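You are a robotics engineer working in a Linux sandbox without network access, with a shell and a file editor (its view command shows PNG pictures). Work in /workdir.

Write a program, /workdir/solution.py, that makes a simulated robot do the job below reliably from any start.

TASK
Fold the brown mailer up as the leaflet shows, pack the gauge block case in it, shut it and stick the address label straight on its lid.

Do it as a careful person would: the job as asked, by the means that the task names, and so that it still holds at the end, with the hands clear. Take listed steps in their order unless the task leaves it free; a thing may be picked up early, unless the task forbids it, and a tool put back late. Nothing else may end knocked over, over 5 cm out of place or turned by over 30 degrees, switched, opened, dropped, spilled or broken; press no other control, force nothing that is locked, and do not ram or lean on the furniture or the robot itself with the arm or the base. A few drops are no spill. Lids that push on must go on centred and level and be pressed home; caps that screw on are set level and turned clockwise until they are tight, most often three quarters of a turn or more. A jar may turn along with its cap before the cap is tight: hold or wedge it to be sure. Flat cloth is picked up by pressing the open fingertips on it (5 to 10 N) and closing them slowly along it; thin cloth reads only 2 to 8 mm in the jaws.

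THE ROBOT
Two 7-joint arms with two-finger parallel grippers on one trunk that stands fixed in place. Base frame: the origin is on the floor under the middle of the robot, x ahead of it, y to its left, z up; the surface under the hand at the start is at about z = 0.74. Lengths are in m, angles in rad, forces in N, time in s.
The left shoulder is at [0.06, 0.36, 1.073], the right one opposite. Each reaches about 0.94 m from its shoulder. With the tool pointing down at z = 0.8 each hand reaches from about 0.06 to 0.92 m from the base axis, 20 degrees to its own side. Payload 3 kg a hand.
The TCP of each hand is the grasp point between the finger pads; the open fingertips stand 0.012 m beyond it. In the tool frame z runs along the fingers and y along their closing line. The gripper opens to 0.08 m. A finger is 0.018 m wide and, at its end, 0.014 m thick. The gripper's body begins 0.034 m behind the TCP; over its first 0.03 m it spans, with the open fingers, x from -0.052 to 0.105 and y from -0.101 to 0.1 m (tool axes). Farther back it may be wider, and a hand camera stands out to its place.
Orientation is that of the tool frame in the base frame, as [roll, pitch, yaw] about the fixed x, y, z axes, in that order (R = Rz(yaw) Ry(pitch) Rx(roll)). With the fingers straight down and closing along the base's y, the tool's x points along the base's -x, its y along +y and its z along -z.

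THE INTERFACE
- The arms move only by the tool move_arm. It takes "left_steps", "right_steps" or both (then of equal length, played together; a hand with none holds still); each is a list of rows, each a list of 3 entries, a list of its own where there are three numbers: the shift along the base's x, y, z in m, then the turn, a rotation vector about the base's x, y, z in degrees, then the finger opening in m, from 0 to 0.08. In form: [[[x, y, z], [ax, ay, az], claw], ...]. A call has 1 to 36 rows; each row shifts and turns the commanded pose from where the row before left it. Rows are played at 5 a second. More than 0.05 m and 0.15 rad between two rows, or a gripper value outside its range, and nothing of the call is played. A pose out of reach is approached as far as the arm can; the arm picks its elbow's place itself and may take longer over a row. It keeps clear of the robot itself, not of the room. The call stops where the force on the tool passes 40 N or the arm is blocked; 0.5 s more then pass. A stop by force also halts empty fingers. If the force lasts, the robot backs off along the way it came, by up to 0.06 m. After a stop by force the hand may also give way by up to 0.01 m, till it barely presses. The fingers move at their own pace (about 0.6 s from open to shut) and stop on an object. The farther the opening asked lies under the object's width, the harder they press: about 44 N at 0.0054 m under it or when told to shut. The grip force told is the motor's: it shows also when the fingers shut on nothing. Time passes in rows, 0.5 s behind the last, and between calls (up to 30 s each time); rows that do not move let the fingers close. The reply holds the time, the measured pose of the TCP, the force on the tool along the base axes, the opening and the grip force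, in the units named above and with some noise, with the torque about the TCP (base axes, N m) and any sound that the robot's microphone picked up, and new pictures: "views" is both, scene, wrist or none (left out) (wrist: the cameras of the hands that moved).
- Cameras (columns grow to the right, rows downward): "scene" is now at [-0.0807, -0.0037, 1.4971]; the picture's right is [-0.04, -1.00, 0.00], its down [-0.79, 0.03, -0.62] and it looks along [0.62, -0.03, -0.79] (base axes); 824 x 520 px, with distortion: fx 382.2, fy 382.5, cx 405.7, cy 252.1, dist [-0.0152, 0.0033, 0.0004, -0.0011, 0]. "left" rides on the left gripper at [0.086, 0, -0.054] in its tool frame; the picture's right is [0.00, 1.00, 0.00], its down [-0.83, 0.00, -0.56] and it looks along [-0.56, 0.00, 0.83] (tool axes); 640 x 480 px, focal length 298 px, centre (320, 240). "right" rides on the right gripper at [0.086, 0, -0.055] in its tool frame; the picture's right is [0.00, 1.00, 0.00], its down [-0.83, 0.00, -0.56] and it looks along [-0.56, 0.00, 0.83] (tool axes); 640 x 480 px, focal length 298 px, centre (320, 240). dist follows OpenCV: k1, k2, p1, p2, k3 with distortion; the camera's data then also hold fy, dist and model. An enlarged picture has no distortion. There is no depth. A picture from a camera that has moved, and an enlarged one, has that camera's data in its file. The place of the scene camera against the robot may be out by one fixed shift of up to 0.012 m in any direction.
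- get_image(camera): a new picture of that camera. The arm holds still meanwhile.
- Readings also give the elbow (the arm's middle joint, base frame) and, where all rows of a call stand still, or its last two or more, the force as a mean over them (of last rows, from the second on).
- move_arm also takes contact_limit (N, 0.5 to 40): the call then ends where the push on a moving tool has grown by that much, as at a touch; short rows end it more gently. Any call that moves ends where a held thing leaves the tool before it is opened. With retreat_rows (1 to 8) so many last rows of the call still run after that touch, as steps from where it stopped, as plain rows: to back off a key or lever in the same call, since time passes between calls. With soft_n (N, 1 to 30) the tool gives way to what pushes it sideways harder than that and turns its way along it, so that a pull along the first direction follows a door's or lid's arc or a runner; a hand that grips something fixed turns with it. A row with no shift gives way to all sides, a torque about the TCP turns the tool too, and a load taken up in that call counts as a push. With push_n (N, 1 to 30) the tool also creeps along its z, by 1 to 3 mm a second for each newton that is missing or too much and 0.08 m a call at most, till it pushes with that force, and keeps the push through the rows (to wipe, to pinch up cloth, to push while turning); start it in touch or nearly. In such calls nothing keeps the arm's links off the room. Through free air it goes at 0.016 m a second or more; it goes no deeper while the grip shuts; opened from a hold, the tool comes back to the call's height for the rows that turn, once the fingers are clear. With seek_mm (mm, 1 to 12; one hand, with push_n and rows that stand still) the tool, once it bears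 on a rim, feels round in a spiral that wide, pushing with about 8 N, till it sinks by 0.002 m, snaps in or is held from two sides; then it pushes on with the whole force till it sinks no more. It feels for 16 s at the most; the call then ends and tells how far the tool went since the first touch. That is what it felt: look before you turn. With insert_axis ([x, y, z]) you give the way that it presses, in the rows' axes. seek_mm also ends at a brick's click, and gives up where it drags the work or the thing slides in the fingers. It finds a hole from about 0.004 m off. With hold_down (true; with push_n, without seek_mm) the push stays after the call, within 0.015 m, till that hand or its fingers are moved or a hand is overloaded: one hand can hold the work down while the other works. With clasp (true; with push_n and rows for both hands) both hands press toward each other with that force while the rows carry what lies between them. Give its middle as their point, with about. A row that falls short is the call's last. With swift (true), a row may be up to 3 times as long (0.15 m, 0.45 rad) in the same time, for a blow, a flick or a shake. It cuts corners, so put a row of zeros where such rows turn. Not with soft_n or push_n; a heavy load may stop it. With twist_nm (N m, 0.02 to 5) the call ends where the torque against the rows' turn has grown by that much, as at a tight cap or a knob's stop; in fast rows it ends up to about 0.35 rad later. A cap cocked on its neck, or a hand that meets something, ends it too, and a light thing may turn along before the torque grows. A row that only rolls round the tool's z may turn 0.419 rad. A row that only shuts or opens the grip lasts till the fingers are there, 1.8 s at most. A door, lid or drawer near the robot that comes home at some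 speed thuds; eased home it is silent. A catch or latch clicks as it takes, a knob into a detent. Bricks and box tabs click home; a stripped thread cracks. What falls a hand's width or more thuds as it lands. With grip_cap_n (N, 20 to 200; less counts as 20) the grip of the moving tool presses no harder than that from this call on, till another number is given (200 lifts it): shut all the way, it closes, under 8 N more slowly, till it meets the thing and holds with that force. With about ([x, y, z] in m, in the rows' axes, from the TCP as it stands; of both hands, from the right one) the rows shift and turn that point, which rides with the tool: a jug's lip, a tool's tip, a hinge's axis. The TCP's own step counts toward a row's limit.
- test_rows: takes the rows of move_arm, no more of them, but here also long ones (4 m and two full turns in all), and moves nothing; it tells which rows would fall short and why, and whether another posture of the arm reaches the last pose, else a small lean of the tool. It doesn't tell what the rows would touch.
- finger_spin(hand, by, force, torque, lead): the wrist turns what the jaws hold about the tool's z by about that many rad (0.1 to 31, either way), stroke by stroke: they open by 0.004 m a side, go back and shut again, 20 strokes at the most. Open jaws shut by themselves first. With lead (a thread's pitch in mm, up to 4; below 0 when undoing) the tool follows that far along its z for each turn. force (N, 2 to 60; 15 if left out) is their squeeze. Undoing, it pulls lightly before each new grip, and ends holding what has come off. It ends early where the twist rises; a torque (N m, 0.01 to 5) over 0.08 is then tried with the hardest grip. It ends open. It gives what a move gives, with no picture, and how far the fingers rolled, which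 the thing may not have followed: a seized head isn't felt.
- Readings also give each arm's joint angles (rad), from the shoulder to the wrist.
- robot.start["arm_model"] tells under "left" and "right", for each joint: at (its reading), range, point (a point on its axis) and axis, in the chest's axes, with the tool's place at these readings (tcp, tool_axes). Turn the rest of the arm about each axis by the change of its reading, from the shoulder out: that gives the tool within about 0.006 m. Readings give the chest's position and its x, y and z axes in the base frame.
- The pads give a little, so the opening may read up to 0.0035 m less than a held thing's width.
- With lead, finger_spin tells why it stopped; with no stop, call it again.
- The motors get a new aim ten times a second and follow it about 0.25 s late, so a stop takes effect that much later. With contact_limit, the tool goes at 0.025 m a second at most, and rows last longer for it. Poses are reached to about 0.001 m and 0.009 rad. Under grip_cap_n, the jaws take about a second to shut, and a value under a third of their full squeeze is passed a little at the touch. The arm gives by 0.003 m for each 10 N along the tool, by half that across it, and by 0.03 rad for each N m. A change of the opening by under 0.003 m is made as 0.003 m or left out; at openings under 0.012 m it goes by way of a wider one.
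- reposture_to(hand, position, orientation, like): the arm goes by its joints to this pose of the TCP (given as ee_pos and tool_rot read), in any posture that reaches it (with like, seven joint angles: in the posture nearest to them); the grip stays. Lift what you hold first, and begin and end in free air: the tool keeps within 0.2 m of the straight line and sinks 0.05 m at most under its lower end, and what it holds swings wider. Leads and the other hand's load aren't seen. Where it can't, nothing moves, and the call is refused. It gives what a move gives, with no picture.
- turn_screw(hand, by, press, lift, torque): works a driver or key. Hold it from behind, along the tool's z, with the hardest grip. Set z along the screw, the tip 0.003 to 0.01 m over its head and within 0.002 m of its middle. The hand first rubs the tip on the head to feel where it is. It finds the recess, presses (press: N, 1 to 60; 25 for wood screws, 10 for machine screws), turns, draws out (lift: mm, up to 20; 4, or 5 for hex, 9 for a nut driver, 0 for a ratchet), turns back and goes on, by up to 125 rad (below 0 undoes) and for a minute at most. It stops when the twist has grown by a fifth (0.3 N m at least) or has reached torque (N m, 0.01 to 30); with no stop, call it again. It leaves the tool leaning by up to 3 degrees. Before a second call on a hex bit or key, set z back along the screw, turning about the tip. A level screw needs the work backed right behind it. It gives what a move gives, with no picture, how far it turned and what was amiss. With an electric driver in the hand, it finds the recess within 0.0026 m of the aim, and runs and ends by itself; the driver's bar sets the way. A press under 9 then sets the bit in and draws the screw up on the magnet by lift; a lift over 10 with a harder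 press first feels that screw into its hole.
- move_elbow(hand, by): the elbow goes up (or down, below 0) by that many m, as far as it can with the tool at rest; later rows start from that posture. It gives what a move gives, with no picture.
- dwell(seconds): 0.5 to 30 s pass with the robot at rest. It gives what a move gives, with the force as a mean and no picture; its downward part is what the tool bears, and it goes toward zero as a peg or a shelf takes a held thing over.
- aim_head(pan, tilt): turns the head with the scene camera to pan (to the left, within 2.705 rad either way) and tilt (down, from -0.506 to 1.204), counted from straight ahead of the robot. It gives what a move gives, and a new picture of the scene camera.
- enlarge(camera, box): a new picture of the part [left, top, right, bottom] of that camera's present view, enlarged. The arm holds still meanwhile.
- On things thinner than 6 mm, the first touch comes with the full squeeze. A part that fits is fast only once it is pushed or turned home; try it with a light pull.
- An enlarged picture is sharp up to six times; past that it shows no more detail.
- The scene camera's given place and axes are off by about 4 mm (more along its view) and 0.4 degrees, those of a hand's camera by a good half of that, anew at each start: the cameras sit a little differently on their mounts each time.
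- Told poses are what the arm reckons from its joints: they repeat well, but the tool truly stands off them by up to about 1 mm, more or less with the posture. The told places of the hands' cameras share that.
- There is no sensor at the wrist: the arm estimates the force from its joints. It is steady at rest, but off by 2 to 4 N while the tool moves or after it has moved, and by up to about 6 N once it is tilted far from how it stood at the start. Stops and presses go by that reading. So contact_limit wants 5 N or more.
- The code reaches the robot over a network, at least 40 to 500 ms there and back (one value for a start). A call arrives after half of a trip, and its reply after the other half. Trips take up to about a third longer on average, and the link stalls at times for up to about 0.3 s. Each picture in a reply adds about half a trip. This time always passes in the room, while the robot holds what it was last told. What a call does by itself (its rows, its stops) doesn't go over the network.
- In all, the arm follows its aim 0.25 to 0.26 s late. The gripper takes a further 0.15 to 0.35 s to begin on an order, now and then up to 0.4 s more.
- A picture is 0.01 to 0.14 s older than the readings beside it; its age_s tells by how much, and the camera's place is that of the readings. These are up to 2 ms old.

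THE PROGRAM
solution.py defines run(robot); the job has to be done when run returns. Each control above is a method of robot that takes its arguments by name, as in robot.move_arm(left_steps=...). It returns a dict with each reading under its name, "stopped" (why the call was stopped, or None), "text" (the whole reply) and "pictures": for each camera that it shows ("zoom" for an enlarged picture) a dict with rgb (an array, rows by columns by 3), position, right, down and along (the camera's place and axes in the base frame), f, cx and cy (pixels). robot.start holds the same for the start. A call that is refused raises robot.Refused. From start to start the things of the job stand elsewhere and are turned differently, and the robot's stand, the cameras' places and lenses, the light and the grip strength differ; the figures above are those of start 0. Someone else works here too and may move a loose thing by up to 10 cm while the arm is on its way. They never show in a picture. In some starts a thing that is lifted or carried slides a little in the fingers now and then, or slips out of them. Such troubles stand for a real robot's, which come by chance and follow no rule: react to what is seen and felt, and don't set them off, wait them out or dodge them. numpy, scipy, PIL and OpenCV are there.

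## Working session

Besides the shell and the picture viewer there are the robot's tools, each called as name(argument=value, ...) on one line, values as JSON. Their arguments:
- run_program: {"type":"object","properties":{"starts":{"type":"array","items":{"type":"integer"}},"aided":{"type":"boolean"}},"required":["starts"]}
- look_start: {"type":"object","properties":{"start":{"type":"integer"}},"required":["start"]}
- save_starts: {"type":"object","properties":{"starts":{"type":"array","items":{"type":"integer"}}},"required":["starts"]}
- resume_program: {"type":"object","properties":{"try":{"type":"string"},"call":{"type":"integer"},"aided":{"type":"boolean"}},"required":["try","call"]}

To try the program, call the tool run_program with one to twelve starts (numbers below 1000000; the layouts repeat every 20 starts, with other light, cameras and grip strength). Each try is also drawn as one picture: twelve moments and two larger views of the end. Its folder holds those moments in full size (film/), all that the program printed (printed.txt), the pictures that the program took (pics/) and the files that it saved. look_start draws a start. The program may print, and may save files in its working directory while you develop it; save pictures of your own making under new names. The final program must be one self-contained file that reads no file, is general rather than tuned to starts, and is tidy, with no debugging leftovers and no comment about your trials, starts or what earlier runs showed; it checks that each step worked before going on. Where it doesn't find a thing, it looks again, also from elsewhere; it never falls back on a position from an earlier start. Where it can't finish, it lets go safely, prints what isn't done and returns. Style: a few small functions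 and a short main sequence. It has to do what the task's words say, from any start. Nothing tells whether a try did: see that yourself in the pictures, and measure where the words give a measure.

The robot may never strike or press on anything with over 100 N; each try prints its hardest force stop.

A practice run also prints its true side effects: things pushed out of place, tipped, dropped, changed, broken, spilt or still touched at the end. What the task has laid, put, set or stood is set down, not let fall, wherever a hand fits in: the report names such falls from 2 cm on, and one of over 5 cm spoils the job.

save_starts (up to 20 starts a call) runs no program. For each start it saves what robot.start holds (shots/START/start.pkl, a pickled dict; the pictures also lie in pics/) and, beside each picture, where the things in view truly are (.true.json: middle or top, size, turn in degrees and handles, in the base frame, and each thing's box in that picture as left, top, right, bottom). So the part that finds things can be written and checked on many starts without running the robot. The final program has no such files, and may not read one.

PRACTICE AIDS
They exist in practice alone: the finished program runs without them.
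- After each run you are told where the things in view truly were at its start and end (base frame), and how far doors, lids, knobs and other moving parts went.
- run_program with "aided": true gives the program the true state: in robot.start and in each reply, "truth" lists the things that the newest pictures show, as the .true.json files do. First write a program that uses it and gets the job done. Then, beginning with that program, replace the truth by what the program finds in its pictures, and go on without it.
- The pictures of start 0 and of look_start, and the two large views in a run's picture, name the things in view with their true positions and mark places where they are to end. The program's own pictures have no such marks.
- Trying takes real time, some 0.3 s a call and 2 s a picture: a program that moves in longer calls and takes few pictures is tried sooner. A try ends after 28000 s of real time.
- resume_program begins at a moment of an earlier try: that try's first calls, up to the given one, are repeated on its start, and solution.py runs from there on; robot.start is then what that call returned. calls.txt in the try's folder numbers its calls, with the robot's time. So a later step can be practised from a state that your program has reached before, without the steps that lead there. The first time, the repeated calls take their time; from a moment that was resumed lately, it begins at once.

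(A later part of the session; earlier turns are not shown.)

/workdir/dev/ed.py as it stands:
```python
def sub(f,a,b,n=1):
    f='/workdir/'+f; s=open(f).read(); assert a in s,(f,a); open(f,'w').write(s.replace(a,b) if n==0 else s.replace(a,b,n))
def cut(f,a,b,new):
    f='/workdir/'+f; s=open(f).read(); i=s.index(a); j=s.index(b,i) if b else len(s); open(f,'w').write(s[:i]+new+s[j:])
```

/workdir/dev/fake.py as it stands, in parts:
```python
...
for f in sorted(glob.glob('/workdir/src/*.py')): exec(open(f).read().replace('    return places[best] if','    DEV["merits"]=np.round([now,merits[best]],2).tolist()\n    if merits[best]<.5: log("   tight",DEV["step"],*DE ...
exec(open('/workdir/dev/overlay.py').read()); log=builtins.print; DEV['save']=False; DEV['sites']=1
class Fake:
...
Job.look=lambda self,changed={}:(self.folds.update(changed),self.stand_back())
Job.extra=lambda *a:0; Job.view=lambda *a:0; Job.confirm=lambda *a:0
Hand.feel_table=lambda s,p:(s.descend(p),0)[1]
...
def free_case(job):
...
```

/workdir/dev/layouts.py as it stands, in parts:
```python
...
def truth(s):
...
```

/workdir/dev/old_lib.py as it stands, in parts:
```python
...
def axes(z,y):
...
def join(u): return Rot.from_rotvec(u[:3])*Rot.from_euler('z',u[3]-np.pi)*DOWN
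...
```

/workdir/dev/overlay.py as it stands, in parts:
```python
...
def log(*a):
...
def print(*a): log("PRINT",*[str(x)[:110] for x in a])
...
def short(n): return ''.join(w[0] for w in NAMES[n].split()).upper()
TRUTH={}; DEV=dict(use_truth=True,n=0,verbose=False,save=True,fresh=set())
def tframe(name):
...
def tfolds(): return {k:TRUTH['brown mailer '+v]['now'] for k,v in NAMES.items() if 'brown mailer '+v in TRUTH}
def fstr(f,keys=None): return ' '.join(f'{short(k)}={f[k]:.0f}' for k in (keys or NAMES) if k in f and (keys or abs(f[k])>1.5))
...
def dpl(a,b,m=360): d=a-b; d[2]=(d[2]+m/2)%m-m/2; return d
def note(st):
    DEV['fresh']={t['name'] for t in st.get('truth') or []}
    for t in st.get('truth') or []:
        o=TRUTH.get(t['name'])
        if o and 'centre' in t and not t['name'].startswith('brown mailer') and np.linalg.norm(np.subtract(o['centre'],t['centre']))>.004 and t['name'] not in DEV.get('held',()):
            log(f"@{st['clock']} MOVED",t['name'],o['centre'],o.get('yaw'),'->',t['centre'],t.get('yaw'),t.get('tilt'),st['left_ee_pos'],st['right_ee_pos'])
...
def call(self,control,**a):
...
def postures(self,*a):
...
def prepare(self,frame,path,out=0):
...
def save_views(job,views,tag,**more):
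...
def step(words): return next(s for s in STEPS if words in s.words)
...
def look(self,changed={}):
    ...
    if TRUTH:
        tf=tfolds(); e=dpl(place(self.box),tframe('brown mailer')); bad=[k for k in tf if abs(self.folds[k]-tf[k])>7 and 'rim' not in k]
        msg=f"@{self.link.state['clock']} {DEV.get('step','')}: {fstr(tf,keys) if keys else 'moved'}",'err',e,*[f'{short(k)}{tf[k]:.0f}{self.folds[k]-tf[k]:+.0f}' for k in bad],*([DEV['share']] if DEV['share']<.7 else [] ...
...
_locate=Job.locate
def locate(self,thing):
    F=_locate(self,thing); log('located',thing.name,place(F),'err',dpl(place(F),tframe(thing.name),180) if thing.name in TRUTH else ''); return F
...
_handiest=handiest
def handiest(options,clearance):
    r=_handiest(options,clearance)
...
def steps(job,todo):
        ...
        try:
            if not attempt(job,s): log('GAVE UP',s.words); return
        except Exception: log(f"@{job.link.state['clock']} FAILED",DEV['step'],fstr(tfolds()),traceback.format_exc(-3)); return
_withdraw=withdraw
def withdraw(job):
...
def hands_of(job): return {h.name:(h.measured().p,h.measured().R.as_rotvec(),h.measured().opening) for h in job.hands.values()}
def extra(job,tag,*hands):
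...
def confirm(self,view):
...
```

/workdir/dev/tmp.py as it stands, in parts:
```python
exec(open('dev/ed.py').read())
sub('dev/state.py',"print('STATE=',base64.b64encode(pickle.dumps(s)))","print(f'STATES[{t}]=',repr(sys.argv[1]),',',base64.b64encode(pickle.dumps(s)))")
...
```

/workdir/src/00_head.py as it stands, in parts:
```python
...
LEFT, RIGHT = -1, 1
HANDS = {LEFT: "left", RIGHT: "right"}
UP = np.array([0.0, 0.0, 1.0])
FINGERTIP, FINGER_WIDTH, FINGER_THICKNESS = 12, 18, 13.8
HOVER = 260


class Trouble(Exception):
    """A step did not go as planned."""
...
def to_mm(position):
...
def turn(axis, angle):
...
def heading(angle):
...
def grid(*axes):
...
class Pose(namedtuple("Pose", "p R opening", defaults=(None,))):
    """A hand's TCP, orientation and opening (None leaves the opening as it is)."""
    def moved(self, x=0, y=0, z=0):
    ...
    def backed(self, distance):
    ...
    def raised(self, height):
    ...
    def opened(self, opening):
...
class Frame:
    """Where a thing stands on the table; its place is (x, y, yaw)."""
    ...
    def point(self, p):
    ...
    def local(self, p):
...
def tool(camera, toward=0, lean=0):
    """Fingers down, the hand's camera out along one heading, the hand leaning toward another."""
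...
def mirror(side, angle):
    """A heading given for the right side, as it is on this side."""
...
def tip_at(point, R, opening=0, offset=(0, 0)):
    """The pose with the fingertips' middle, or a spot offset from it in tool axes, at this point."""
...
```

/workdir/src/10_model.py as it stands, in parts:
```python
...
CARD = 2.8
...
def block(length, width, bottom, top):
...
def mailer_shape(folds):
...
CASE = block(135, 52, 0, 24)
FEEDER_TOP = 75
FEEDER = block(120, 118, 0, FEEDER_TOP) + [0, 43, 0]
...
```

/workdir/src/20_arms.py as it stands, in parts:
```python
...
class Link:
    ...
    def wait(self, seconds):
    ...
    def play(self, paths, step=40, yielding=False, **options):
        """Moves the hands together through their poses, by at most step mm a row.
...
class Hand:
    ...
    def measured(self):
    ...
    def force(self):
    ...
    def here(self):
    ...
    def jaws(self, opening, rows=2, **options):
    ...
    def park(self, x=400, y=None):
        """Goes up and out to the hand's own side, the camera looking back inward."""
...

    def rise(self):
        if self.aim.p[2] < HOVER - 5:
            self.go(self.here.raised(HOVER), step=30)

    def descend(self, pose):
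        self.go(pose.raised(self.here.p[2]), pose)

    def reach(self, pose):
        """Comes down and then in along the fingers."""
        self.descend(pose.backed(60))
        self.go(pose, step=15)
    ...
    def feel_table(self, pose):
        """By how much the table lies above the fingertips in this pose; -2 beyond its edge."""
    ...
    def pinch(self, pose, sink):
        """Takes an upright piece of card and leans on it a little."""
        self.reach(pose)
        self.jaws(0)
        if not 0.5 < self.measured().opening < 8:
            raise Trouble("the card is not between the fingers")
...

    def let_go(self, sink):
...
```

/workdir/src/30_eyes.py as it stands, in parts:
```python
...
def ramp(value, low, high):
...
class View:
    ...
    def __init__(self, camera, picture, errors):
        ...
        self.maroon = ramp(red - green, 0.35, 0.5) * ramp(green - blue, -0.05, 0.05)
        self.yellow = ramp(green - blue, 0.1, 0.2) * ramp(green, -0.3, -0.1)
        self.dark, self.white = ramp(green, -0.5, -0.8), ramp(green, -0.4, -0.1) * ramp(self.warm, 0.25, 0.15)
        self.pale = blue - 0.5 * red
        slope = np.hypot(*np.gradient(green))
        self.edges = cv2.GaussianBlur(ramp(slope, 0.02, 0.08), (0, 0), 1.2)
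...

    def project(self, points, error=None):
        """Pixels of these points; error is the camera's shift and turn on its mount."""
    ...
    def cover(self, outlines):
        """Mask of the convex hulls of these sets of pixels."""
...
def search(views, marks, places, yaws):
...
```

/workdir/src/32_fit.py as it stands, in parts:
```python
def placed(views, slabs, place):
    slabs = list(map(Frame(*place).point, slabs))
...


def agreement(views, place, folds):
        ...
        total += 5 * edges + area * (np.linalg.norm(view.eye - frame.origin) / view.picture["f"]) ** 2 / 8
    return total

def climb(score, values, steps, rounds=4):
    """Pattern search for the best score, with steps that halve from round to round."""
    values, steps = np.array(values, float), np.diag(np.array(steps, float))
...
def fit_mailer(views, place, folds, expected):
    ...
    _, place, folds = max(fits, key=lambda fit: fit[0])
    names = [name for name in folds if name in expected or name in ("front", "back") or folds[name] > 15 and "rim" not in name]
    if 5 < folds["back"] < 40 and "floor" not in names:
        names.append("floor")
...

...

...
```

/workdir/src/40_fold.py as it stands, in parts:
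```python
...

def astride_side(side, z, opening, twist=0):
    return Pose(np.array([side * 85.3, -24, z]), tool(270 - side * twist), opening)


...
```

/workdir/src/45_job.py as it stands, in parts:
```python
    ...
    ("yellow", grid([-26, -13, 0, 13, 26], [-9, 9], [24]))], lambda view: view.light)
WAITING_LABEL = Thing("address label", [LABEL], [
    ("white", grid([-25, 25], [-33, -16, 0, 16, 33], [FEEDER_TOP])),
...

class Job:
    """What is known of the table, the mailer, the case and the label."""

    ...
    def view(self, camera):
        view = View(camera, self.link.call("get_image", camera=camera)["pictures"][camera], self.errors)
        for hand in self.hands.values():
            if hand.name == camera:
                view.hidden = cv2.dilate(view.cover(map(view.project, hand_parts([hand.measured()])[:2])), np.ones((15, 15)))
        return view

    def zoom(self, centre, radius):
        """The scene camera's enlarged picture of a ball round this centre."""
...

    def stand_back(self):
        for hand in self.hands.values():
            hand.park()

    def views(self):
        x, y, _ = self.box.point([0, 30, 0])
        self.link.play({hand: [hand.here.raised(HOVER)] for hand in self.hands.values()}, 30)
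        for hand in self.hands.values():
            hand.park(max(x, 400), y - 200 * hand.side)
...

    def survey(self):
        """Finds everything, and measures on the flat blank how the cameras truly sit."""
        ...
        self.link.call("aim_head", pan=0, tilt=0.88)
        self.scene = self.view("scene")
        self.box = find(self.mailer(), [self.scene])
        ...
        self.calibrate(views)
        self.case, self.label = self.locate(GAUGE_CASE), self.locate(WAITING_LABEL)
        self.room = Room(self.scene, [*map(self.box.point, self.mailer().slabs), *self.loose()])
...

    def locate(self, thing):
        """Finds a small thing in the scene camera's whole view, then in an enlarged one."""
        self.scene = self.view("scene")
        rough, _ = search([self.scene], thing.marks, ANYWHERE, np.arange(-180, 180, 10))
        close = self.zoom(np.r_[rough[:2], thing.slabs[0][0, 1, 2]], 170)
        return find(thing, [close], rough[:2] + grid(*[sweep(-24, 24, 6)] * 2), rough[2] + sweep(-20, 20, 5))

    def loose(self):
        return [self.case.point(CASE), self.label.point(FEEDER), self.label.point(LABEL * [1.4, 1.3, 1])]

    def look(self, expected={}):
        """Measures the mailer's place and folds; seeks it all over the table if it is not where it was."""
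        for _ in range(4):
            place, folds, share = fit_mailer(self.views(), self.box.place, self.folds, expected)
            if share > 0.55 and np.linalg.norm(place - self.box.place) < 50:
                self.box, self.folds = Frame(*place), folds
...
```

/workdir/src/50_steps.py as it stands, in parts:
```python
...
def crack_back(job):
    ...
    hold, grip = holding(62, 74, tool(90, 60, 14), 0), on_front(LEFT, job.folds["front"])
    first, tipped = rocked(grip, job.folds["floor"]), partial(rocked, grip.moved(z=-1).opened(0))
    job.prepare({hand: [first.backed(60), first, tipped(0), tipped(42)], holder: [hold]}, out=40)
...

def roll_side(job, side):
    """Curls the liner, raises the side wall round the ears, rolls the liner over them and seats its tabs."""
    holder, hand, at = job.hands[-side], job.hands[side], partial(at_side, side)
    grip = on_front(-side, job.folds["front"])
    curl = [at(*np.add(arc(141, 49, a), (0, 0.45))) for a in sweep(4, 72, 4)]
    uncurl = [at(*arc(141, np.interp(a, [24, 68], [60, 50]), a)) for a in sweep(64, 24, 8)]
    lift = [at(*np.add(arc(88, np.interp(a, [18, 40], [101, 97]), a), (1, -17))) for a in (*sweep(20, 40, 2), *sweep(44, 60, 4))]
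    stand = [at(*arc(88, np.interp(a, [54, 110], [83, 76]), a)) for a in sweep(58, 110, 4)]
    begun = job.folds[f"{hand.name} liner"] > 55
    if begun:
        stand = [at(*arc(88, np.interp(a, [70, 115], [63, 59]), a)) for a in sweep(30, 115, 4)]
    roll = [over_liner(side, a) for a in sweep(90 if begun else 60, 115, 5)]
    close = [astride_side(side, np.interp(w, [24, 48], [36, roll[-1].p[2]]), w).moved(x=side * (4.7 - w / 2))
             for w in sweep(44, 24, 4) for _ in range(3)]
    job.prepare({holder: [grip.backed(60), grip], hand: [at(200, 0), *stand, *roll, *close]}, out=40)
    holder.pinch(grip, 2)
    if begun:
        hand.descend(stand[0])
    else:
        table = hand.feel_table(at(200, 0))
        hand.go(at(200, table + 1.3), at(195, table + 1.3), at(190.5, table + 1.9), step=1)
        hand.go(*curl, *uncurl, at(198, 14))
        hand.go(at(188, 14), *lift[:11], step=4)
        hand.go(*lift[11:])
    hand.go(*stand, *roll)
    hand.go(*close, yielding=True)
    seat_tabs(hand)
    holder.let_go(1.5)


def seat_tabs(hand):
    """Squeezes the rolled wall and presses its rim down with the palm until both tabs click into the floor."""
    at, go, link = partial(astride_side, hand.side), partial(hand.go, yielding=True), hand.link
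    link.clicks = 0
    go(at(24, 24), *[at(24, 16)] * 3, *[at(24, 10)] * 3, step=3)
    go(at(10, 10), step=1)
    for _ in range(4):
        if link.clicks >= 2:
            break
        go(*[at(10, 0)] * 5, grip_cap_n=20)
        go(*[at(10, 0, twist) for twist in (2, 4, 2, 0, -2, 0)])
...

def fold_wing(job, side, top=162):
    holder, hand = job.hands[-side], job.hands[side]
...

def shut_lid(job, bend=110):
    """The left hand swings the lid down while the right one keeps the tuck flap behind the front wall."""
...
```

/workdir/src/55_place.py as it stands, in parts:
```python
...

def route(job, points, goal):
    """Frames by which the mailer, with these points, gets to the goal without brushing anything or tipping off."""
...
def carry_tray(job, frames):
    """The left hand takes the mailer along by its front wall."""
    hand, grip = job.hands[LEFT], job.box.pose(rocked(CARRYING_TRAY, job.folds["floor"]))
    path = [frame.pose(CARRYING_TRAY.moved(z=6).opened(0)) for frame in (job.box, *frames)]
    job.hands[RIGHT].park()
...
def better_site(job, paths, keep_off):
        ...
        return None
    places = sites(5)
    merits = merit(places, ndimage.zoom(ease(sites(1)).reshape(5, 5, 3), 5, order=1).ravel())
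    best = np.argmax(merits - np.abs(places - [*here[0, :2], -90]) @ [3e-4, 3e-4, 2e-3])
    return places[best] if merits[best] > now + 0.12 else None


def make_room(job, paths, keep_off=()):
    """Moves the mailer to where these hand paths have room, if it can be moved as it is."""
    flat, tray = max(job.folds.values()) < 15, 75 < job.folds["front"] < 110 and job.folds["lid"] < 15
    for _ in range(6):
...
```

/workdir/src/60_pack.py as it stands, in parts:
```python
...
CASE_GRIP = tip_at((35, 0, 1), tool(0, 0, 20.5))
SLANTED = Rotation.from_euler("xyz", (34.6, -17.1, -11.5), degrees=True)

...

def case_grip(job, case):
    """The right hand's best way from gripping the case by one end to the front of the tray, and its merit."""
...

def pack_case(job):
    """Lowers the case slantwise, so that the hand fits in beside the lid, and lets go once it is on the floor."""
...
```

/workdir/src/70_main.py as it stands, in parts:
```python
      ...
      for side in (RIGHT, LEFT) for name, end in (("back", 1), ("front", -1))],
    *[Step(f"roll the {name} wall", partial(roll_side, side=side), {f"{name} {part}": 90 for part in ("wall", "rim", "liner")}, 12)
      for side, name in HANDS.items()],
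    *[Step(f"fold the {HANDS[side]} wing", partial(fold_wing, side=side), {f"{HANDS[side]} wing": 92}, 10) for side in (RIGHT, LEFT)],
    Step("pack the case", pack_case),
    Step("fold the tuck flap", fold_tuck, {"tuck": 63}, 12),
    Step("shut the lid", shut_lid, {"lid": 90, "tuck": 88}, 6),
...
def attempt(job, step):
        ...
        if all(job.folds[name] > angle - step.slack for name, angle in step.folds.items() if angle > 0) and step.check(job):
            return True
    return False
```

View /workdir/dev/m.png

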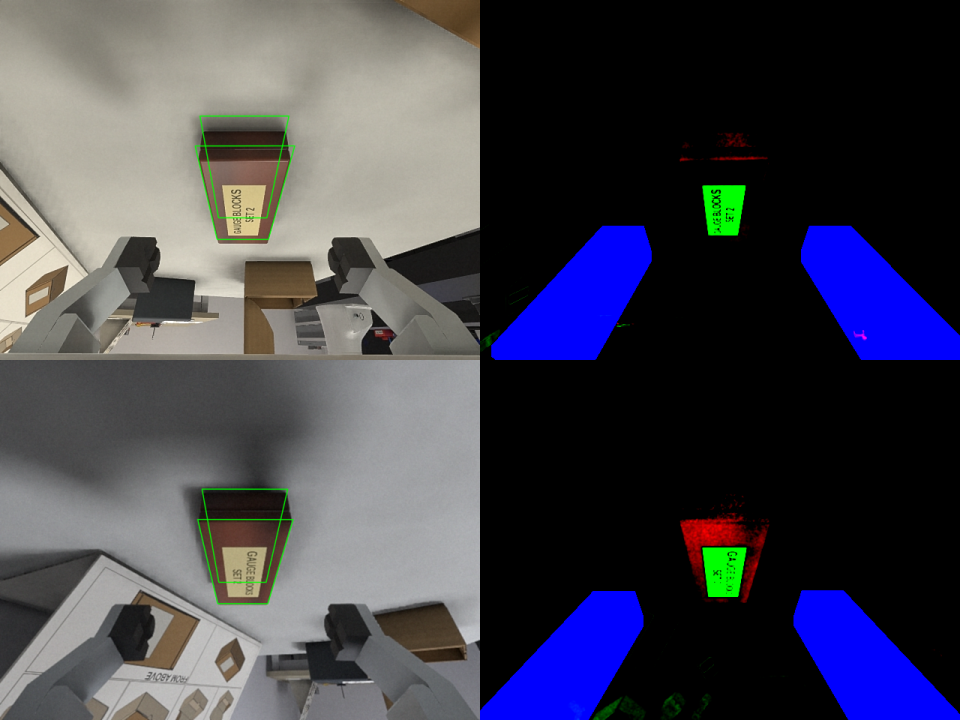

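```bash
cd /workdir; cp -r src dev/src_079; cat > /tmp/e.py <<'E'
exec(open('dev/ed.py').read())
# arms
cut('src/20_arms.py','    def rise(self):','    def descend','''    def rise(self):
        """Goes straight up; at the limits of its reach the hand gives way toward an easier place."""
        easy = self.frame.local([480, -300 * self.side, HOVER])
        for share in (0, 0.15, 0.4):
            if self.aim.p[2] < HOVER - 5:
                with suppress(OutOfReach):
                    top = self.here.raised(HOVER)
                    self.go(top.moved(*share * (easy - top.p)), step=30)

''')
sub('src/20_arms.py','''        self.jaws(0)
        if not 0.5 <''','''        self.jaws(ON_CARD)
        if not 0.5 <''')
sub('src/00_head.py','HOVER = 260\n','HOVER = 260\nON_CARD = 0\n')
sub('src/50_steps.py','grip.moved(z=-1).opened(0)','grip.moved(z=-1).opened(ON_CARD)')
sub('src/55_place.py','CARRYING_TRAY.moved(z=6).opened(0)','CARRYING_TRAY.moved(z=6).opened(ON_CARD)')
# model
sub('src/10_model.py','FEEDER_TOP = 75','PLATE = block(84, 29, 24, 24.1)\nFEEDER_TOP = 75')
sub('src/30_eyes.py','''        self.yellow = ramp(green - blue, 0.1, 0.2) * ramp(green, -0.3, -0.1)
''','''        self.yellow = ramp(green - blue, 0.1, 0.2) * ramp(green, -0.3, -0.1)
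        self.plate = cv2.morphologyEx(self.yellow, cv2.MORPH_CLOSE, np.ones((9, 9)))
        self.not_plate = 1 - self.plate
''')
# fit
sub('src/32_fit.py','''    return total

def climb''','''    return total


def climb''')
sub('src/32_fit.py','''    names = [name for name in folds if name in expected or name in ("front", "back") or folds[name] > 15 and "rim" not in name]
''','''    locked = {f"{side} {part}": angle for side in HANDS.values() if folds[f"{side} wall"] > 75 for part, angle in ROLLED.items()}
    folds = {**folds, **locked}
    names = [name for name in folds if name not in locked and (name in (*expected, "front", "back") or folds[name] > 15)]
''')
sub('src/32_fit.py','def placed(','ROLLED = {"front ear": 89, "back ear": 89, "rim": 85, "liner": 95}\n\n\ndef placed(')
# poses
sub('src/40_fold.py','def astride_side(','''def behind_side(side, angle, opening=80, lean=28):
    """The tip of the outer finger on the outer face of a side wall."""
    x, z = arc(88, 42, angle)
    return tip_at((side * (x + CARD / 2), -24, z), tool(270, mirror(side, 0), lean), opening, (0, -side * opening / 2))


def astride_side(''')
cut('src/50_steps.py','def roll_side(','def fold_wing','''def roll_side(job, side):
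    """Curls the liner, raises the side wall round the ears, rolls the liner over them and seats its tabs."""
    holder, hand, at = job.hands[-side], job.hands[side], partial(at_side, side)
    wall, rim, liner = (job.folds[f"{hand.name} {part}"] for part in ("wall", "rim", "liner"))
    grip, curled = on_front(-side, job.folds["front"]), rim + liner > 70
    if curled:
        roll = [behind_side(side, a) for a in sweep(max(wall - 22, 15), 91, 4)]
        roll += [behind_side(side, 91, w) for w in sweep(80, 48, 8)] + [behind_side(side, 91, 48, a) for a in sweep(28, 0, 2)]
        first = roll[0].backed(60)
    else:
        roll = [at(*arc(88, np.interp(a, [54, 110], [83, 76]), a)) for a in sweep(58, 110, 4)]
        roll += [over_liner(side, a) for a in sweep(60, 115, 5)]
        first = at(200, 0)
    close = [astride_side(side, np.interp(w, [24, 48], [36, roll[-1].p[2]]), w).moved(x=side * (4.7 - w / 2))
             for w in sweep(44, 24, 4) for _ in range(3)]
    job.prepare({holder: [grip.backed(60), grip], hand: [first, *roll, *close]}, out=40)
    holder.pinch(grip, 2)
    if curled:
        hand.reach(roll[0])
    else:
        lift_side(hand)
    job.link.clicks = 0
    hand.go(*roll)
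    hand.go(*close, yielding=True)
    seat_tabs(hand)
    holder.let_go(1.5)


def lift_side(hand):
    """Curls the liner up by friction on its edge, gets a finger under it and lifts the whole flap."""
    at = partial(at_side, hand.side)
    curl = [at(*np.add(arc(141, 49, a), (0, 0.45))) for a in sweep(4, 72, 4)]
    uncurl = [at(*arc(141, np.interp(a, [24, 68], [60, 50]), a)) for a in sweep(64, 24, 8)]
    lift = [at(*np.add(arc(88, np.interp(a, [18, 40], [101, 97]), a), (1, -17))) for a in (*sweep(20, 40, 2), *sweep(44, 60, 4))]
    table = hand.feel_table(at(200, 0))
    hand.go(at(200, table + 1.3), at(195, table + 1.3), at(190.5, table + 1.9), step=1)
    hand.go(*curl, *uncurl, at(198, 14))
    hand.go(at(188, 14), *lift[:11], step=4)
    hand.go(*lift[11:])


def seat_tabs(hand):
    """Squeezes the rolled wall and presses its rim down with the palm until both tabs click into the floor."""
    at, go, link = partial(astride_side, hand.side), partial(hand.go, yielding=True), hand.link
    go(at(24, 24), *[at(24, 16)] * 3, *[at(24, 10)] * 3, step=3)
    free = hand.force()[2]
    for push in (24, 26, 28, 30, 30, 30):
        with suppress(Trouble):
            z = 17
            for _ in range(4):
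                go(at(z, 10), step=1)
                missing = push - (hand.force()[2] - free)
                if missing < 2 or link.clicks >= 2:
                    break
                z -= min(0.25 * missing, 4)
            if link.clicks >= 2:
                break
            go(*[at(z, 0)] * 5, grip_cap_n=20)
            go(*[at(z, 0, twist) for twist in (2, 4, 2, 0, -2, -4, -2, 0)])
            go(at(z - 0.4, 0, 1), at(z - 0.6, 13, 1), at(z - 0.8, 13, 0.5), at(z - 1, 13), at(z - 0.5, 13), at(z, 13))
    go(at(24, 13), step=3, grip_cap_n=200)
    go(*[at(24, 20 if link.clicks >= 2 else 60)] * 3)
    go(hand.here.raised(90), step=15)


''')
cut('src/50_steps.py','def shut_lid(',None,'''def shut_lid(job, peak=119):
    """The left hand swings the lid down while the right one keeps the tuck flap behind the front wall."""
    (hand, guide), lid, tuck = job.hands.values(), max(job.folds["lid"], 0), job.folds["tuck"]
    home = [behind_lid(a) for a in sweep(76, 97, 1)]
    if lid > 62 and tuck > 85:
        job.prepare({hand: [behind_lid(lid, 8).backed(60), *home]})
        hand.reach(behind_lid(lid, 8))
    else:
        lid = min(lid, 53)
        angles = sweep(lid + 3, 75, 1.5)
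        swing, first = [behind_lid(a) for a in angles], before_tuck(lid + 2, tuck + 3, 5)
        tucking = [before_tuck(min(a - 2, 65), np.interp(a, [45, 58], [110, peak])) for a in angles]
        job.prepare({hand: [behind_lid(lid, 5).backed(60), *swing, *home], guide: [first.backed(60), *tucking]})
        hand.reach(behind_lid(lid, 5))
        guide.reach(first)
        job.link.play({hand: swing[:1], guide: [before_tuck(lid + 2, a) for a in sweep(tuck + 3, 110, 4)]})
        split = max(np.searchsorted(angles, 52), 1)
        job.link.play({hand: swing[:split], guide: tucking[:split]})
        job.follow({"lid": angles[split - 1] - 1.5, "tuck": 106})
        job.link.play({hand: swing[split:], guide: tucking[split:]})
        guide.go(guide.here.moved(0, -30, 20), step=10)
    hand.go(*home)
    job.link.wait(SETTING_TIME)
    hand.go(*map(behind_lid, sweep(95, 70, 3)))
''')
# job
cut('src/45_job.py','WAITING_LABEL =','WAITING_LABEL =','''CASE_PLATE = Thing("gauge block case", [PLATE], [
    ("plate", grid([-38, -19, 0, 19, 38], [-10, 10], [24])),
    ("not_plate", np.r_[grid([-48, 48], [-10, 0, 10], [24]), grid([-30, 0, 30], [-20, 20], [24])])], lambda view: view.not_plate)
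''')
sub('src/45_job.py','''class Job:''','''def find_near(thing, views, place, reach=24):
    return find(thing, views, place[:2] + grid(*[sweep(-reach, reach, 6)] * 2), place[2] + sweep(-20, 20, 5))


class Job:''')
cut('src/45_job.py','        for hand in self.hands.values():\n            if hand.name == camera','    def zoom','''        parts = [part for hand in self.hands.values() for part in hand_parts([hand.measured()])[:2 if hand.name == camera else 6]]
        if camera != "scene":
            ahead = [part for part in parts if ((part - view.eye) @ view.axes[2]).min() > 20]
            view.hidden = cv2.dilate(view.cover(map(view.project, ahead)), np.ones((15, 15)))
        return view

''')
sub('src/45_job.py','''        self.link.play({hand: [hand.here.raised(HOVER)] for hand in self.hands.values()}, 30)
''','''        for hand in self.hands.values():
            hand.rise()
''')
sub('src/45_job.py','''    def stand_back(self):
        for hand in self.hands.values():
''','''    def stand_back(self):
        for hand in self.hands.values():
            hand.rise()
        for hand in self.hands.values():
''')
cut('src/45_job.py','    def survey(self):','        self.scene = self.view("scene")','''    def survey(self, pan, tilt):
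        """Finds everything, and measures on the flat blank how the cameras truly sit."""
        self.stand_back()
        self.link.call("aim_head", pan=pan, tilt=tilt)
''')
sub('src/45_job.py','self.case, self.label = self.locate(GAUGE_CASE), self.locate(WAITING_LABEL)','self.case, self.label = self.locate(GAUGE_CASE), self.locate(WAITING_LABEL)')
cut('src/45_job.py','    def locate(','    def loose','''    def locate(self, thing):
        """Finds a small thing in an enlarged view of the scene camera, or else with the hands' cameras."""
        self.stand_back()
        self.scene = self.view("scene")
        rough, _ = search([self.scene], thing.marks, ANYWHERE, np.arange(-180, 180, 10))
        with suppress(Trouble):
            return find_near(thing, [self.zoom(np.r_[rough[:2], thing.slabs[0][0, 1, 2]], 170)], rough)
        for x, hand in product((450, 620), self.hands.values()):
            with suppress(Trouble):
                self.stand_back()
                hand.park(x, -330 * hand.side)
                return find(thing, [self.view(hand.name)])
        raise Trouble(f"the {thing.name} is not to be seen")

''')
sub('src/45_job.py','''    def look(self, expected={}):''','''    def follow(self, folds):
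        """Has the hands at work on the mailer, which now has these folds, go by where it has slid to."""
        views, slabs = list(map(self.view, HANDS.values())), list(mailer_shape({**self.folds, **folds}).values())
        place, _ = climb(lambda p: agreement(views, p, {**self.folds, **folds}), self.box.place, [3, 3, 2], 2)
        place, share = match(views, partial(placed, views, slabs), place, [3, 3, 2], (8, 4))
        if share > 0.35:
            self.box = Frame(*place)
            for hand in self.hands.values():
                hand.frame = self.box

    def look(self, expected={}):''')
# place
sub('src/55_place.py','75 < job.folds["front"] < 110','60 < job.folds["front"] < 110')
cut('src/55_place.py','def handiest(','def route(','''def handiness(hand, path, clearance):
    """How easily the hand follows a path in the base frame and how clear of things it stays (1 is ample)."""
    path = thinned(path)
    gap = clearance(underside(hand_parts(path)), [0, 0, 0])
    return min(hand.postures([Frame().place], [path[0].raised(HOVER), *path], 1)[1][0], 1, 0.3 + gap / 35)


def handiest(options, clearance):
    """The best of these (hand, path), and its handiness."""
    merits = [handiness(*option, clearance) for option in options]
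    return *options[np.argmax(merits)], max(merits)


''')
sub('src/55_place.py','''job.box.pose(rocked(CARRYING_TRAY, job.folds["floor"]))''','''rocked(CARRYING_TRAY, job.folds["floor"])
    grip = job.box.pose(grip.moved(y=-40 * heading(job.folds["front"])[0]))''')
cut('src/60_pack.py','def pack_case(',None,'''def grip_slide(view, hand):
    """How the case has slid in the fingers: along itself, up, and tipped about the grip."""
    pose = hand.measured()

    def predict(values):
        plate = turn("y", values[2]).apply(PLATE.reshape(-1, 3) - [35, 0, 12]) + [35 + values[0], 0, values[1]]
        return [[view.project(pose.p + (pose.R * CASE_GRIP.R.inv()).apply(plate - CASE_GRIP.p).reshape(-1, 2, 3))]]

    slide, share = match([view], predict, [0, 0, 0], [6, 4, 6], (20, 10, 4), CASE_PLATE.contrast)
    if share < 0.4 or np.abs(slide / [9, 7, 8]).max() > 1:
        raise Trouble("the case has slid in the fingers")
    return slide


def take_case(job):
    """Gets the right hand round the case; gives the way from there to the front of the tray."""
    for _ in range(4):
        job.case = job.locate(GAUGE_CASE)
        hand, path, merit = case_grip(job, job.case)
        if merit > 0.4:
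            break
        free_case(job)
    hand.prepare(Frame(), path + [job.box.pose(pose) for pose in INTO_TRAY])
    hand.descend(path[0].backed(60))
    job.case = find_near(CASE_PLATE, [job.view(hand.name)], job.case.place, 12)
    path = case_grip(job, job.case)[1]
    hand.reach(path[0])
    return path


def pack_case(job):
    """Lowers the case slantwise, so that the hand fits in beside the lid, and lets go once it is on the floor."""
    left, right = job.hands.values()
    picking = hand_parts([job.label.pose(on_label(y, 75, 46, LEFT)) for y in (-60, -28)])
    make_room(job, [(right, [carrying((0, -130, 112)), *INTO_TRAY]),
                    (left, [behind_lid(0, 5).backed(60), *map(behind_lid, sweep(0, 97, 20))]),
                    (right, [before_tuck(2, 66, 5).backed(60), before_tuck(2, 110), before_tuck(65, 119)])],
              [job.case.point(block(330, 220, 0, 200)), *[part for part in picking if part[:, 2].min() < 65]])
    path = take_case(job)
    right.jaws(0, 3)
    if not 45 < right.measured().opening < 56:
        raise Trouble("the case is not between the fingers")
    try:
        right.go(path[1], step=15)
        grip_slide(job.view(right.name), right)
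        right.go(*path[2:], job.box.pose(INTO_TRAY[0]), step=20)
        view = job.view(right.name)
        job.confirm(view)
        along, up, _ = grip_slide(view, right)
        inward = [job.box.pose(pose.moved(*SLANTED.apply([-along, 0, -up]) * [0.5, 0.5, 1])) for pose in INTO_TRAY]
        right.go(inward[1], step=20)
        right.go(inward[2], step=5)
        right.go(inward[3], step=2)
    except Trouble:
        put_back(job, path)
        raise
    right.jaws(58, 4)
    right.go(inward[1].opened(58), job.box.pose(carrying((0, -100, 160), SLANTED, 58)), step=10)


def put_back(job, path):
    """Sets the case down where it came from, if the right hand still has it."""
    hand = job.hands[RIGHT]
    if 45 < hand.measured().opening < 56:
        way = [*map(job.box.pose, INTO_TRAY[1::-1]), *path[:0:-1]]
        nearest = np.argmin([np.linalg.norm(pose.p - hand.aim.p) for pose in way])
        hand.go(*[pose.moved(z=25) for pose in way[nearest:]], step=20)
        hand.go(path[0].opened(0).moved(z=30), step=10)
        hand.go(path[0].opened(0).moved(z=1), step=3, contact_limit=15)


def case_packed(job):
    with suppress(Trouble):
        case = find_near(CASE_PLATE, [job.zoom(job.box.point([0, 0, 30]), 120)], job.box.place)
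        return np.all(np.abs(job.box.local(case.point(CASE))[..., :2]) < [86, 58])
    return False


def on_label(y, z, pitch, camera_side, opening=0):
    """The fingertips at this spot of the label's middle line, pointing along it and down by pitch."""
    return tip_at((0, y, z), tool(mirror(camera_side, 0), 270, 90 - pitch), opening)


def label_paths(job):
    """The handiest hand and its ways to take the label and to lay it on the lid, in the frames of either."""
    clearance, target, picks = job.room.clearance([]), Frame(*job.box.point(LABEL_SPOT)[:2], job.box.yaw), []
    for hand, side in product(job.hands.values(), HANDS):
        take = [on_label(y, z, 46, side, w) for y, z, w in ((-58, 83, 30), (-28, 75, 30), (-28, 90, 0), (-34, 135, 0))]
        lay = [on_label(y, z, 48, side) for y, z in ((-8, 135), (-8, 106), (-8, 99), (-15, 84), (-19, 73), (-21, 66))]
        merit = min(handiness(hand, list(map(frame.pose, path)), clearance) for frame, path in ((job.label, take), (target, lay)))
        picks.append((merit, hand, take, lay))
    return max(picks, key=lambda pick: pick[0])[1:]


def stick_label(job):
    """Takes the label by its free end, lays its far end on the lid, lowers the rest and peels the finger off."""
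    job.label = job.locate(WAITING_LABEL)
    hand, take, lay = label_paths(job)
    target = Frame(*job.box.point(LABEL_SPOT)[:2], job.box.yaw)
    hand.prepare(job.label, take)
    hand.descend(take[0].moved(z=40))
    job.extra('label near', hand)
    hand.descend(take[0])
    job.extra('label nearer', hand)
    hand.go(take[1], step=5)
    hand.jaws(12, 3)
    hand.jaws(0, 3)
    hand.go(*take[2:], step=4)
    hand.prepare(target, lay)
    other = job.hands[-hand.side]
    other.prepare(target, [Pose(np.array([-hand.side * 130, 60, 270.0]), tool(mirror(-hand.side, 20), mirror(-hand.side, 0), 5), 80)])
    hand.go(lay[0], step=15)
    job.extra('label held', hand, other)
    hand.go(lay[1], step=15)
    hand.go(*lay[2:], step=3)
    hand.jaws(10, 3)
    hand.go(hand.here.moved(y=-22), step=1.5)
    hand.go(hand.here.backed(40), step=10)


def press_label(job):
    hand = job.hands[RIGHT]
    dabs = [tip_at((19 + x, y, 48.6 - 0.05 * (52.5 - y)), tool(0)) for x in (-19, 0, 19) for y in (27, 9, -9, -27)]
    job.prepare({hand: dabs})
    hand.descend(dabs[0].raised(58))
    hand.go(*[pose for dab in dabs for pose in (dab.raised(58), dab.raised(52), dab, dab, dab, dab.raised(58))], step=6)


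''')
sub('src/60_pack.py','def case_grip(','''INTO_TRAY = [carrying(spot, SLANTED) for spot in ((0, -62, 110), (0, -10, 90), (0, 3, 60), (0, 4, 45))]


def case_grip(''')
sub('src/60_pack.py','SLANTED = ','LABEL_SPOT = np.array([19, 0, 0])\nSLANTED = ')
cut('src/70_main.py','    *[Step(f"roll the','    *[Step(f"fold the {HANDS[side]} wing"','''    *[Step(f"roll the {name} wall", partial(roll_side, side=side), {f"{name} wall": 90, f"{name} rim": 85, f"{name} liner": 95}, 10)
      for side, name in HANDS.items()],
''')
sub('src/70_main.py','Step("pack the case", pack_case)','Step("pack the case", pack_case, check=case_packed)')
sub('src/70_main.py','{"tuck": 63}','{"lid": 0, "tuck": 63}')
sub('src/70_main.py','''            return True
    return False''','''            return
    raise Trouble(f"every try to {step.words} failed")


def get_ready(job):
    for pan, tilt in ((0, 0.88), (0.12, 0.82), (-0.12, 0.82), (0, 0.94)):
        with suppress(Trouble):
            return job.survey(pan, tilt)
    raise Trouble("the mailer, the case and the label are not all to be seen")


def run(robot):
    job, remaining = Job(robot), list(STEPS)
    try:
        get_ready(job)
        while remaining:
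            attempt(job, remaining[0])
            remaining.pop(0)
        print("The mailer is folded, packed, shut and labelled.")
    except Trouble as trouble:
        print(f"Stopping, because {trouble}. Not done: {', '.join(step.words for step in remaining)}.")
    withdraw(job)
''')
# overlay
sub('dev/overlay.py',"if not attempt(job,s): log('GAVE UP',s.words); return","attempt(job,s)")
sub('dev/overlay.py',"        except Exception: log(","        except Trouble as e: log('GAVE UP',s.words,e); return\n        except Exception: log(")
sub('dev/overlay.py',"    for t in st.get('truth') or []:\n","    for t in st.get('truth') or []:\n        if sum(u['name']==t['name'] for u in st['truth'])>1 or t['name']=='setting ring': continue\n")
sub('dev/overlay.py',"if abs(self.folds[k]-tf[k])>7 and 'rim' not in k]","if abs(self.folds[k]-tf[k])>7 and 'rim' not in k and 'liner' not in k]")
sub('dev/overlay.py',"use_truth=True","use_truth=False")
E
python3 /tmp/e.py; cat >> dev/overlay.py <<'E'
_slide=grip_slide
def grip_slide(view,hand):
    job=DEV['job']; save_views(job,[view],'slide',hands=hands_of(job)); t=TRUTH.get('gauge block case'); m=hand.measured()
    try: r=_slide(view,hand)
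    except Trouble: r=None; raise
    finally: log('   slide',r,'true',t and (m.R*CASE_GRIP.R.inv()).inv().apply(to_mm(t['centre'])-m.p)+CASE_GRIP.p,t and t['tilt'])
    return r
_follow=Job.follow
def follow(self,folds):
    b=self.box; _view=Job.view; V=[]
    Job.view=lambda s,c:(V.append(_view(s,c)),V[-1])[1]
    try: _follow(self,folds)
    finally: Job.view=_view
    save_views(self,V,'follow',box0=b.place,changed=folds)
    log('   follow',b.local(self.box.origin)[:2],self.box.yaw-b.yaw,'true',*([b.local(np.r_[tframe('brown mailer')[:2],0])[:2],dpl(tframe('brown mailer'),b.place)[2],fstr(tfolds(),['lid','tuck'])] if TRUTH else []))
Job.follow=follow
_init=Job.__init__
def init(self,robot): _init(self,robot); DEV['job']=self; note(robot.start)
Job.__init__=init
def END(job):
    if not TRUTH: return
    B=Frame(*tframe('brown mailer'))
    log('END',*[x for n in('address label','gauge block case') for x in (n[:5],B.local(to_mm(TRUTH[n]['centre'])),dpl(tframe(n),B.place,180)[2],TRUTH[n].get('tilt'))],fstr(tfolds()))
E
sed -i 's/^Job.extra=lambda \*a:0;/Job.follow=lambda *a:0; grip_slide=lambda *a:np.zeros(3); find_near=lambda t,v,p,r=0:Frame(*p); STEPS[:]=[s._replace(check=lambda j:True) for s in STEPS]; Job.extra=lambda *a:0;/' dev/fake.py; time python3 dev/fake.py 13 2>&1 | cut -c1-170 | tail -25
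```

```text
   site raise back wall [ 435.    43.3 -100.3] -> [ 435.    43.3 -100.3] 0.5 0.69
   site raise back wall [ 435.    43.3 -100.3] -> [ 435.    43.3 -100.3] 0.5 0.69
   site raise back wall [ 435.    43.3 -100.3] -> [ 435.    43.3 -100.3] 0.5 0.69
   site raise back wall [ 435.    43.3 -100.3] -> [ 435.    43.3 -100.3] 0.5 0.69
   site raise back wall [ 435.    43.3 -100.3] -> [ 435.    43.3 -100.3] 0.5 0.69
   site crease back wall [ 435.    43.3 -100.3] -> [405.  -73.3 -96.9] -1.47 0.71
   tight fold right back ear -0.71 0.42
   site fold right back ear [405.  -73.3 -96.9] -> [375.  10. -90.] -0.71 0.42
   tight fold right back ear 0.42 0.42
   tight fold right front ear -0.1 0.39
   site fold right front ear [375.  10. -90.] -> [465.   10.  -76.3] -0.1 0.39
   tight fold right front ear 0.44 0.39
   tight fold left back ear -0.93 0.41
   site fold left back ear [465.   10.  -76.3] -> [ 435.    -6.7 -107.1] -0.93 0.41
   tight fold left back ear 0.4 0.41
   tight fold left front ear 0.27 0.43
   site fold left front ear [ 435.    -6.7 -107.1] -> [475.  10. -90.] 0.27 0.43
   tight fold left front ear 0.41 0.43
   site roll left wall [475.  10. -90.] -> [ 515.   -56.7 -114. ] -0.79 0.7
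   site roll right wall [ 515.   -56.7 -114. ] -> [495.   76.7 -79.7] -0.38 0.85
   site fold right wing [495.   76.7 -79.7] -> [495.   76.7 -90. ] 0.16 1.0
   site pack case [495.   76.7 -90. ] -> [455.   76.7 -69.4] -0.25 0.87
   push [78.5 15.3  0. ] [ 0.2 -1.   0. ] [-0.4 -0.1 -0.9] 1.2346161437792391
   ease stick label on left -0.06488605807172625 4
rows 3142 cpu 53.48027181625366
real	0m54.236s
user	0m48.178s
sys	0m5.847s
```

```bash
cd /workdir; cat > /tmp/e.py <<'E'
exec(open('dev/ed.py').read())
cut('src/55_place.py','    places = sites(5)','def make_room','''    places = sites(5)
    bother = np.abs(places - [*here[0, :2], -90]) @ [3e-4, 3e-4, 2e-3]
    likely = np.argsort(bother - merit(places, ndimage.zoom(ease(sites(1)).reshape(5, 5, 3), 5, order=1).ravel()))[:120:4]
    places, merits = places[likely], merit(places[likely], ease(places[likely]))
    best = np.argmax(merits - bother[likely])
    return places[best] if merits[best] > now + 0.12 else None


''')
E
python3 /tmp/e.py; cat > dev/f2.py <<'E'
exec(open('/workdir/dev/fake.py').read().split("if __name__")[0])
for n in range(20):
    T=truth(n); job=Job(Fake(n)); t=T['address label']; f=T['label feeder']; a=t['yaw']; d=np.array(f['centre'])-t['centre']
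    if heading(a+90)[:2]@d[:2]<0: a+=180
    F=Frame(t['centre'][0]*1e3,t['centre'][1]*1e3,a); out=[]
    for hand in job.hands.values():
      for side in HANDS:
        r=[]
        for pitch in (36,46,58):
            take=[F.pose(on_label(y,z,pitch,side,w)) for y,z,w in ((-58,83,30),(-28,75,30),(-28,90,0),(-34,135,0))]
            r.append(hand.postures([Frame().place],[take[0].raised(HOVER),*take],1)[1][0])
        r.append(hand.postures([Frame().place],[take[0].raised(150),*take],1)[1][0])
        out.append(np.clip(r,-1,1))
    builtins.print(n,F.place.round(),*out)
E
python3 dev/f2.py
```

```text
0 [559. 198. -59.] [1. 1. 1. 1.] [1. 1. 1. 1.] [0.9 0.9 0.5 0.8] [0.9 0.9 0.9 0.9]
1 [659. 144. -92.] [1. 1. 1. 1.] [1. 1. 1. 1.] [0.7 0.7 0.7 0.7] [0.7 0.7 0.7 0.7]Traceback (most recent call last):
  File "/workdir/dev/f2.py", line 3, in <module>
    T=truth(n); job=Job(Fake(n)); t=T['address label']; f=T['label feeder']; a=t['yaw']; d=np.array(f['centre'])-t['centre']
                                                          ~^^^^^^^^^^^^^^^^
KeyError: 'label feeder'
```

```bash
cd /workdir; sed -i "s/f=T\['label feeder'\]; a=t\['yaw'\]; d=np.array(f\['centre'\])-t\['centre'\]/a=t['yaw']; d=np.array([1,0,0])/" dev/f2.py; python3 dev/f2.py | sed 's/  */ /g'
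```

```text
0 [559. 198. -59.] [1. 1. 1. 1.] [1. 1. 1. 1.] [0.9 0.9 0.5 0.8] [0.9 0.9 0.9 0.9]
1 [659. 144. -92.] [1. 1. 1. 1.] [1. 1. 1. 1.] [0.7 0.7 0.7 0.7] [0.7 0.7 0.7 0.7]
2 [688. 260. -79.] [1. 1. 1. 1.] [1. 1. 1. 1.] [ 0.1 0.1 -0.1 -0.1] [ 0.1 0.1 -0.1 -0.1]
3 [587. 318. -95.] [-0.1 0.8 0.9 1. ] [-0.1 0.8 0.1 1. ] [-0.5 -0.5 -0.6 -0.6] [-0.5 -0.5 -0.6 -0.6]
4 [ 649. 134. -103.] [0.5 1. 1. 1. ] [0.5 1. 0.3 1. ] [0.5 0.6 0.6 0.6] [0.5 0.6 0.6 0.6]
5 [639. 133. -96.] [0.9 1. 1. 1. ] [0.9 1. 0.9 1. ] [0.7 0.7 0.7 0.7] [0.7 0.7 0.7 0.7]
6 [526. 205. -95.] [0.5 0.7 0.6 1. ] [0.5 0.7 0.6 1. ] [0.2 0.3 0.4 0.4] [0.3 0.3 0.4 0.4]
7 [ 686. 148. -104.] [0.5 1. 1. 1. ] [0.5 1. 0.4 0.9] [0.3 0.4 0.4 0.4] [0.4 0.4 0.4 0.4]
8 [497. 179. -92.] [0.5 0.4 0.5 0.9] [0.5 0.3 0.5 0.9] [0.4 0.5 0.6 0.6] [0.5 0.5 0.6 0.6]
9 [628. 197. -92.] [0.8 1. 1. 1. ] [0.8 1. 0.9 1. ] [0.4 0.4 0.4 0.4] [0.4 0.4 0.4 0.4]
10 [540. 242. -74.] [0.6 0.6 0.8 0.9] [0.6 0.6 0.8 0.9] [0.5 0.5 0.4 0.5] [0.5 0.5 0.5 0.5]
11 [581. 273. -62.] [0.9 1. 1. 1. ] [0.9 1. 1. 1. ] [0.5 0.4 0.4 0.4] [0.5 0.5 0.4 0.4]
12 [ 707. 174. -107.] [0.5 1. 1. 1. ] [0.5 1. 0.6 0.6] [0. 0.1 0. 0. ] [0.1 0.1 0. 0. ]
13 [494. 316. -90.] [-0.4 -0.1 0.1 0.3] [-0.4 -0.1 0.2 0.2] [-0.3 -0.3 -0.3 -0.3] [-0.3 -0.3 -0.3 -0.3]
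14 [556. 138. -88.] [0.9 1. 1. 1. ] [0.9 1. 1. 1. ] [0.8 0.9 0.9 0.9] [0.8 0.9 0.9 0.9]
15 [659. 164. -76.] [1. 1. 1. 1.] [1. 1. 1. 1.] [0.8 0.8 0.8 0.7] [0.8 0.8 0.8 0.7]
16 [577. 335. -95.] [-0.1 0.7 0.8 1. ] [-0.2 0.8 0.1 1. ] [-0.6 -0.7 -0.8 -0.8] [-0.6 -0.6 -0.7 -0.7]
17 [ 492. 256. -119.] [0. 0.4 0.1 0.7] [0.2 0.5 0.3 0.7] [-0.7 -0.6 -0.5 -0.4] [-0.7 -0.6 -0.5 -0.4]
18 [541. 257. -79.] [0.7 0.5 0.7 1. ] [0.7 0.5 0.7 1. ] [0.3 0.3 0.3 0.3] [0.3 0.3 0.3 0.3]
19 [662. 230. -68.] [1. 1. 1. 1.] [1. 1. 1. 1.] [0.6 0.5 0.3 0.4] [0.6 0.5 0.4 0.4]
```

```bash
cd /workdir; cat > dev/f2.py <<'E'
exec(open('/workdir/dev/fake.py').read().split("if __name__")[0])
for n in (3,6,8,13,16,17,18):
    T=truth(n); job=Job(Fake(n)); t=T['address label']; a=t['yaw']; d=np.array([1,0,0])
    if heading(a+90)[:2]@d[:2]<0: a+=180
    F=Frame(t['centre'][0]*1e3,t['centre'][1]*1e3,a); out=[]; hand=job.hands[LEFT]
    for pitch in (46,54):
      for side in HANDS:
        r=[]
        for y0,p0 in ((-30,70),(20,46),(20,65),(60,55)):
            take=[F.pose(on_label(y,z,p,side,w)) for y,z,p,w in ((y0,250,p0,30),(-58,123,pitch,30),(-58,83,pitch,30),(-28,75,pitch,30),(-28,90,pitch,0),(-34,135,pitch,0),(y0,250,p0,0))]
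            r.append(hand.postures([Frame().place],take,1)[1][0])
        out.append(np.clip(r,-1,1))
    builtins.print(n,F.place.round(),*out)
E
python3 dev/f2.py | sed 's/  */ /g'
```

```text
3 [587. 318. -95.] [0. 0.9 0.4 0.9] [-0.6 0.8 -0.6 -0.2] [0.6 1. 1. 1. ] [-0.6 1. -0.2 -0.2]
6 [526. 205. -95.] [0.2 0.6 0.5 0.6] [0.2 0.6 0.4 0.6] [0.6 0.9 0.7 0.7] [0.4 0.8 0.4 0.7]
8 [497. 179. -92.] [0.3 0.4 0.4 0.4] [0.3 0.4 0.4 0.4] [0.5 0.8 0.5 0.5] [0.5 0.8 0.5 0.6]
13 [494. 316. -90.] [-0.3 0.1 0. 0.1] [-0.3 0.1 -0.1 0.1] [0.1 0.2 0.2 0.2] [-0.1 0.3 -0.1 0.3]
16 [577. 335. -95.] [-0. 0.8 0.4 0.9] [-0.7 0.7 -0.7 -0.3] [0.6 1. 0.9 1. ] [-0.6 1. -0.4 -0.2]
17 [ 492. 256. -119.] [-0.3 0.5 0.2 0.4] [-0.3 0.5 -0.4 0.1] [0.3 0.6 0.4 0.5] [-0.3 0.7 -0.4 0.3]
18 [541. 257. -79.] [0.4 0.8 0.6 0.6] [0.4 0.7 0.6 0.6] [0.7 0.9 0.8 0.8] [0.7 0.9 0.7 0.8]
```

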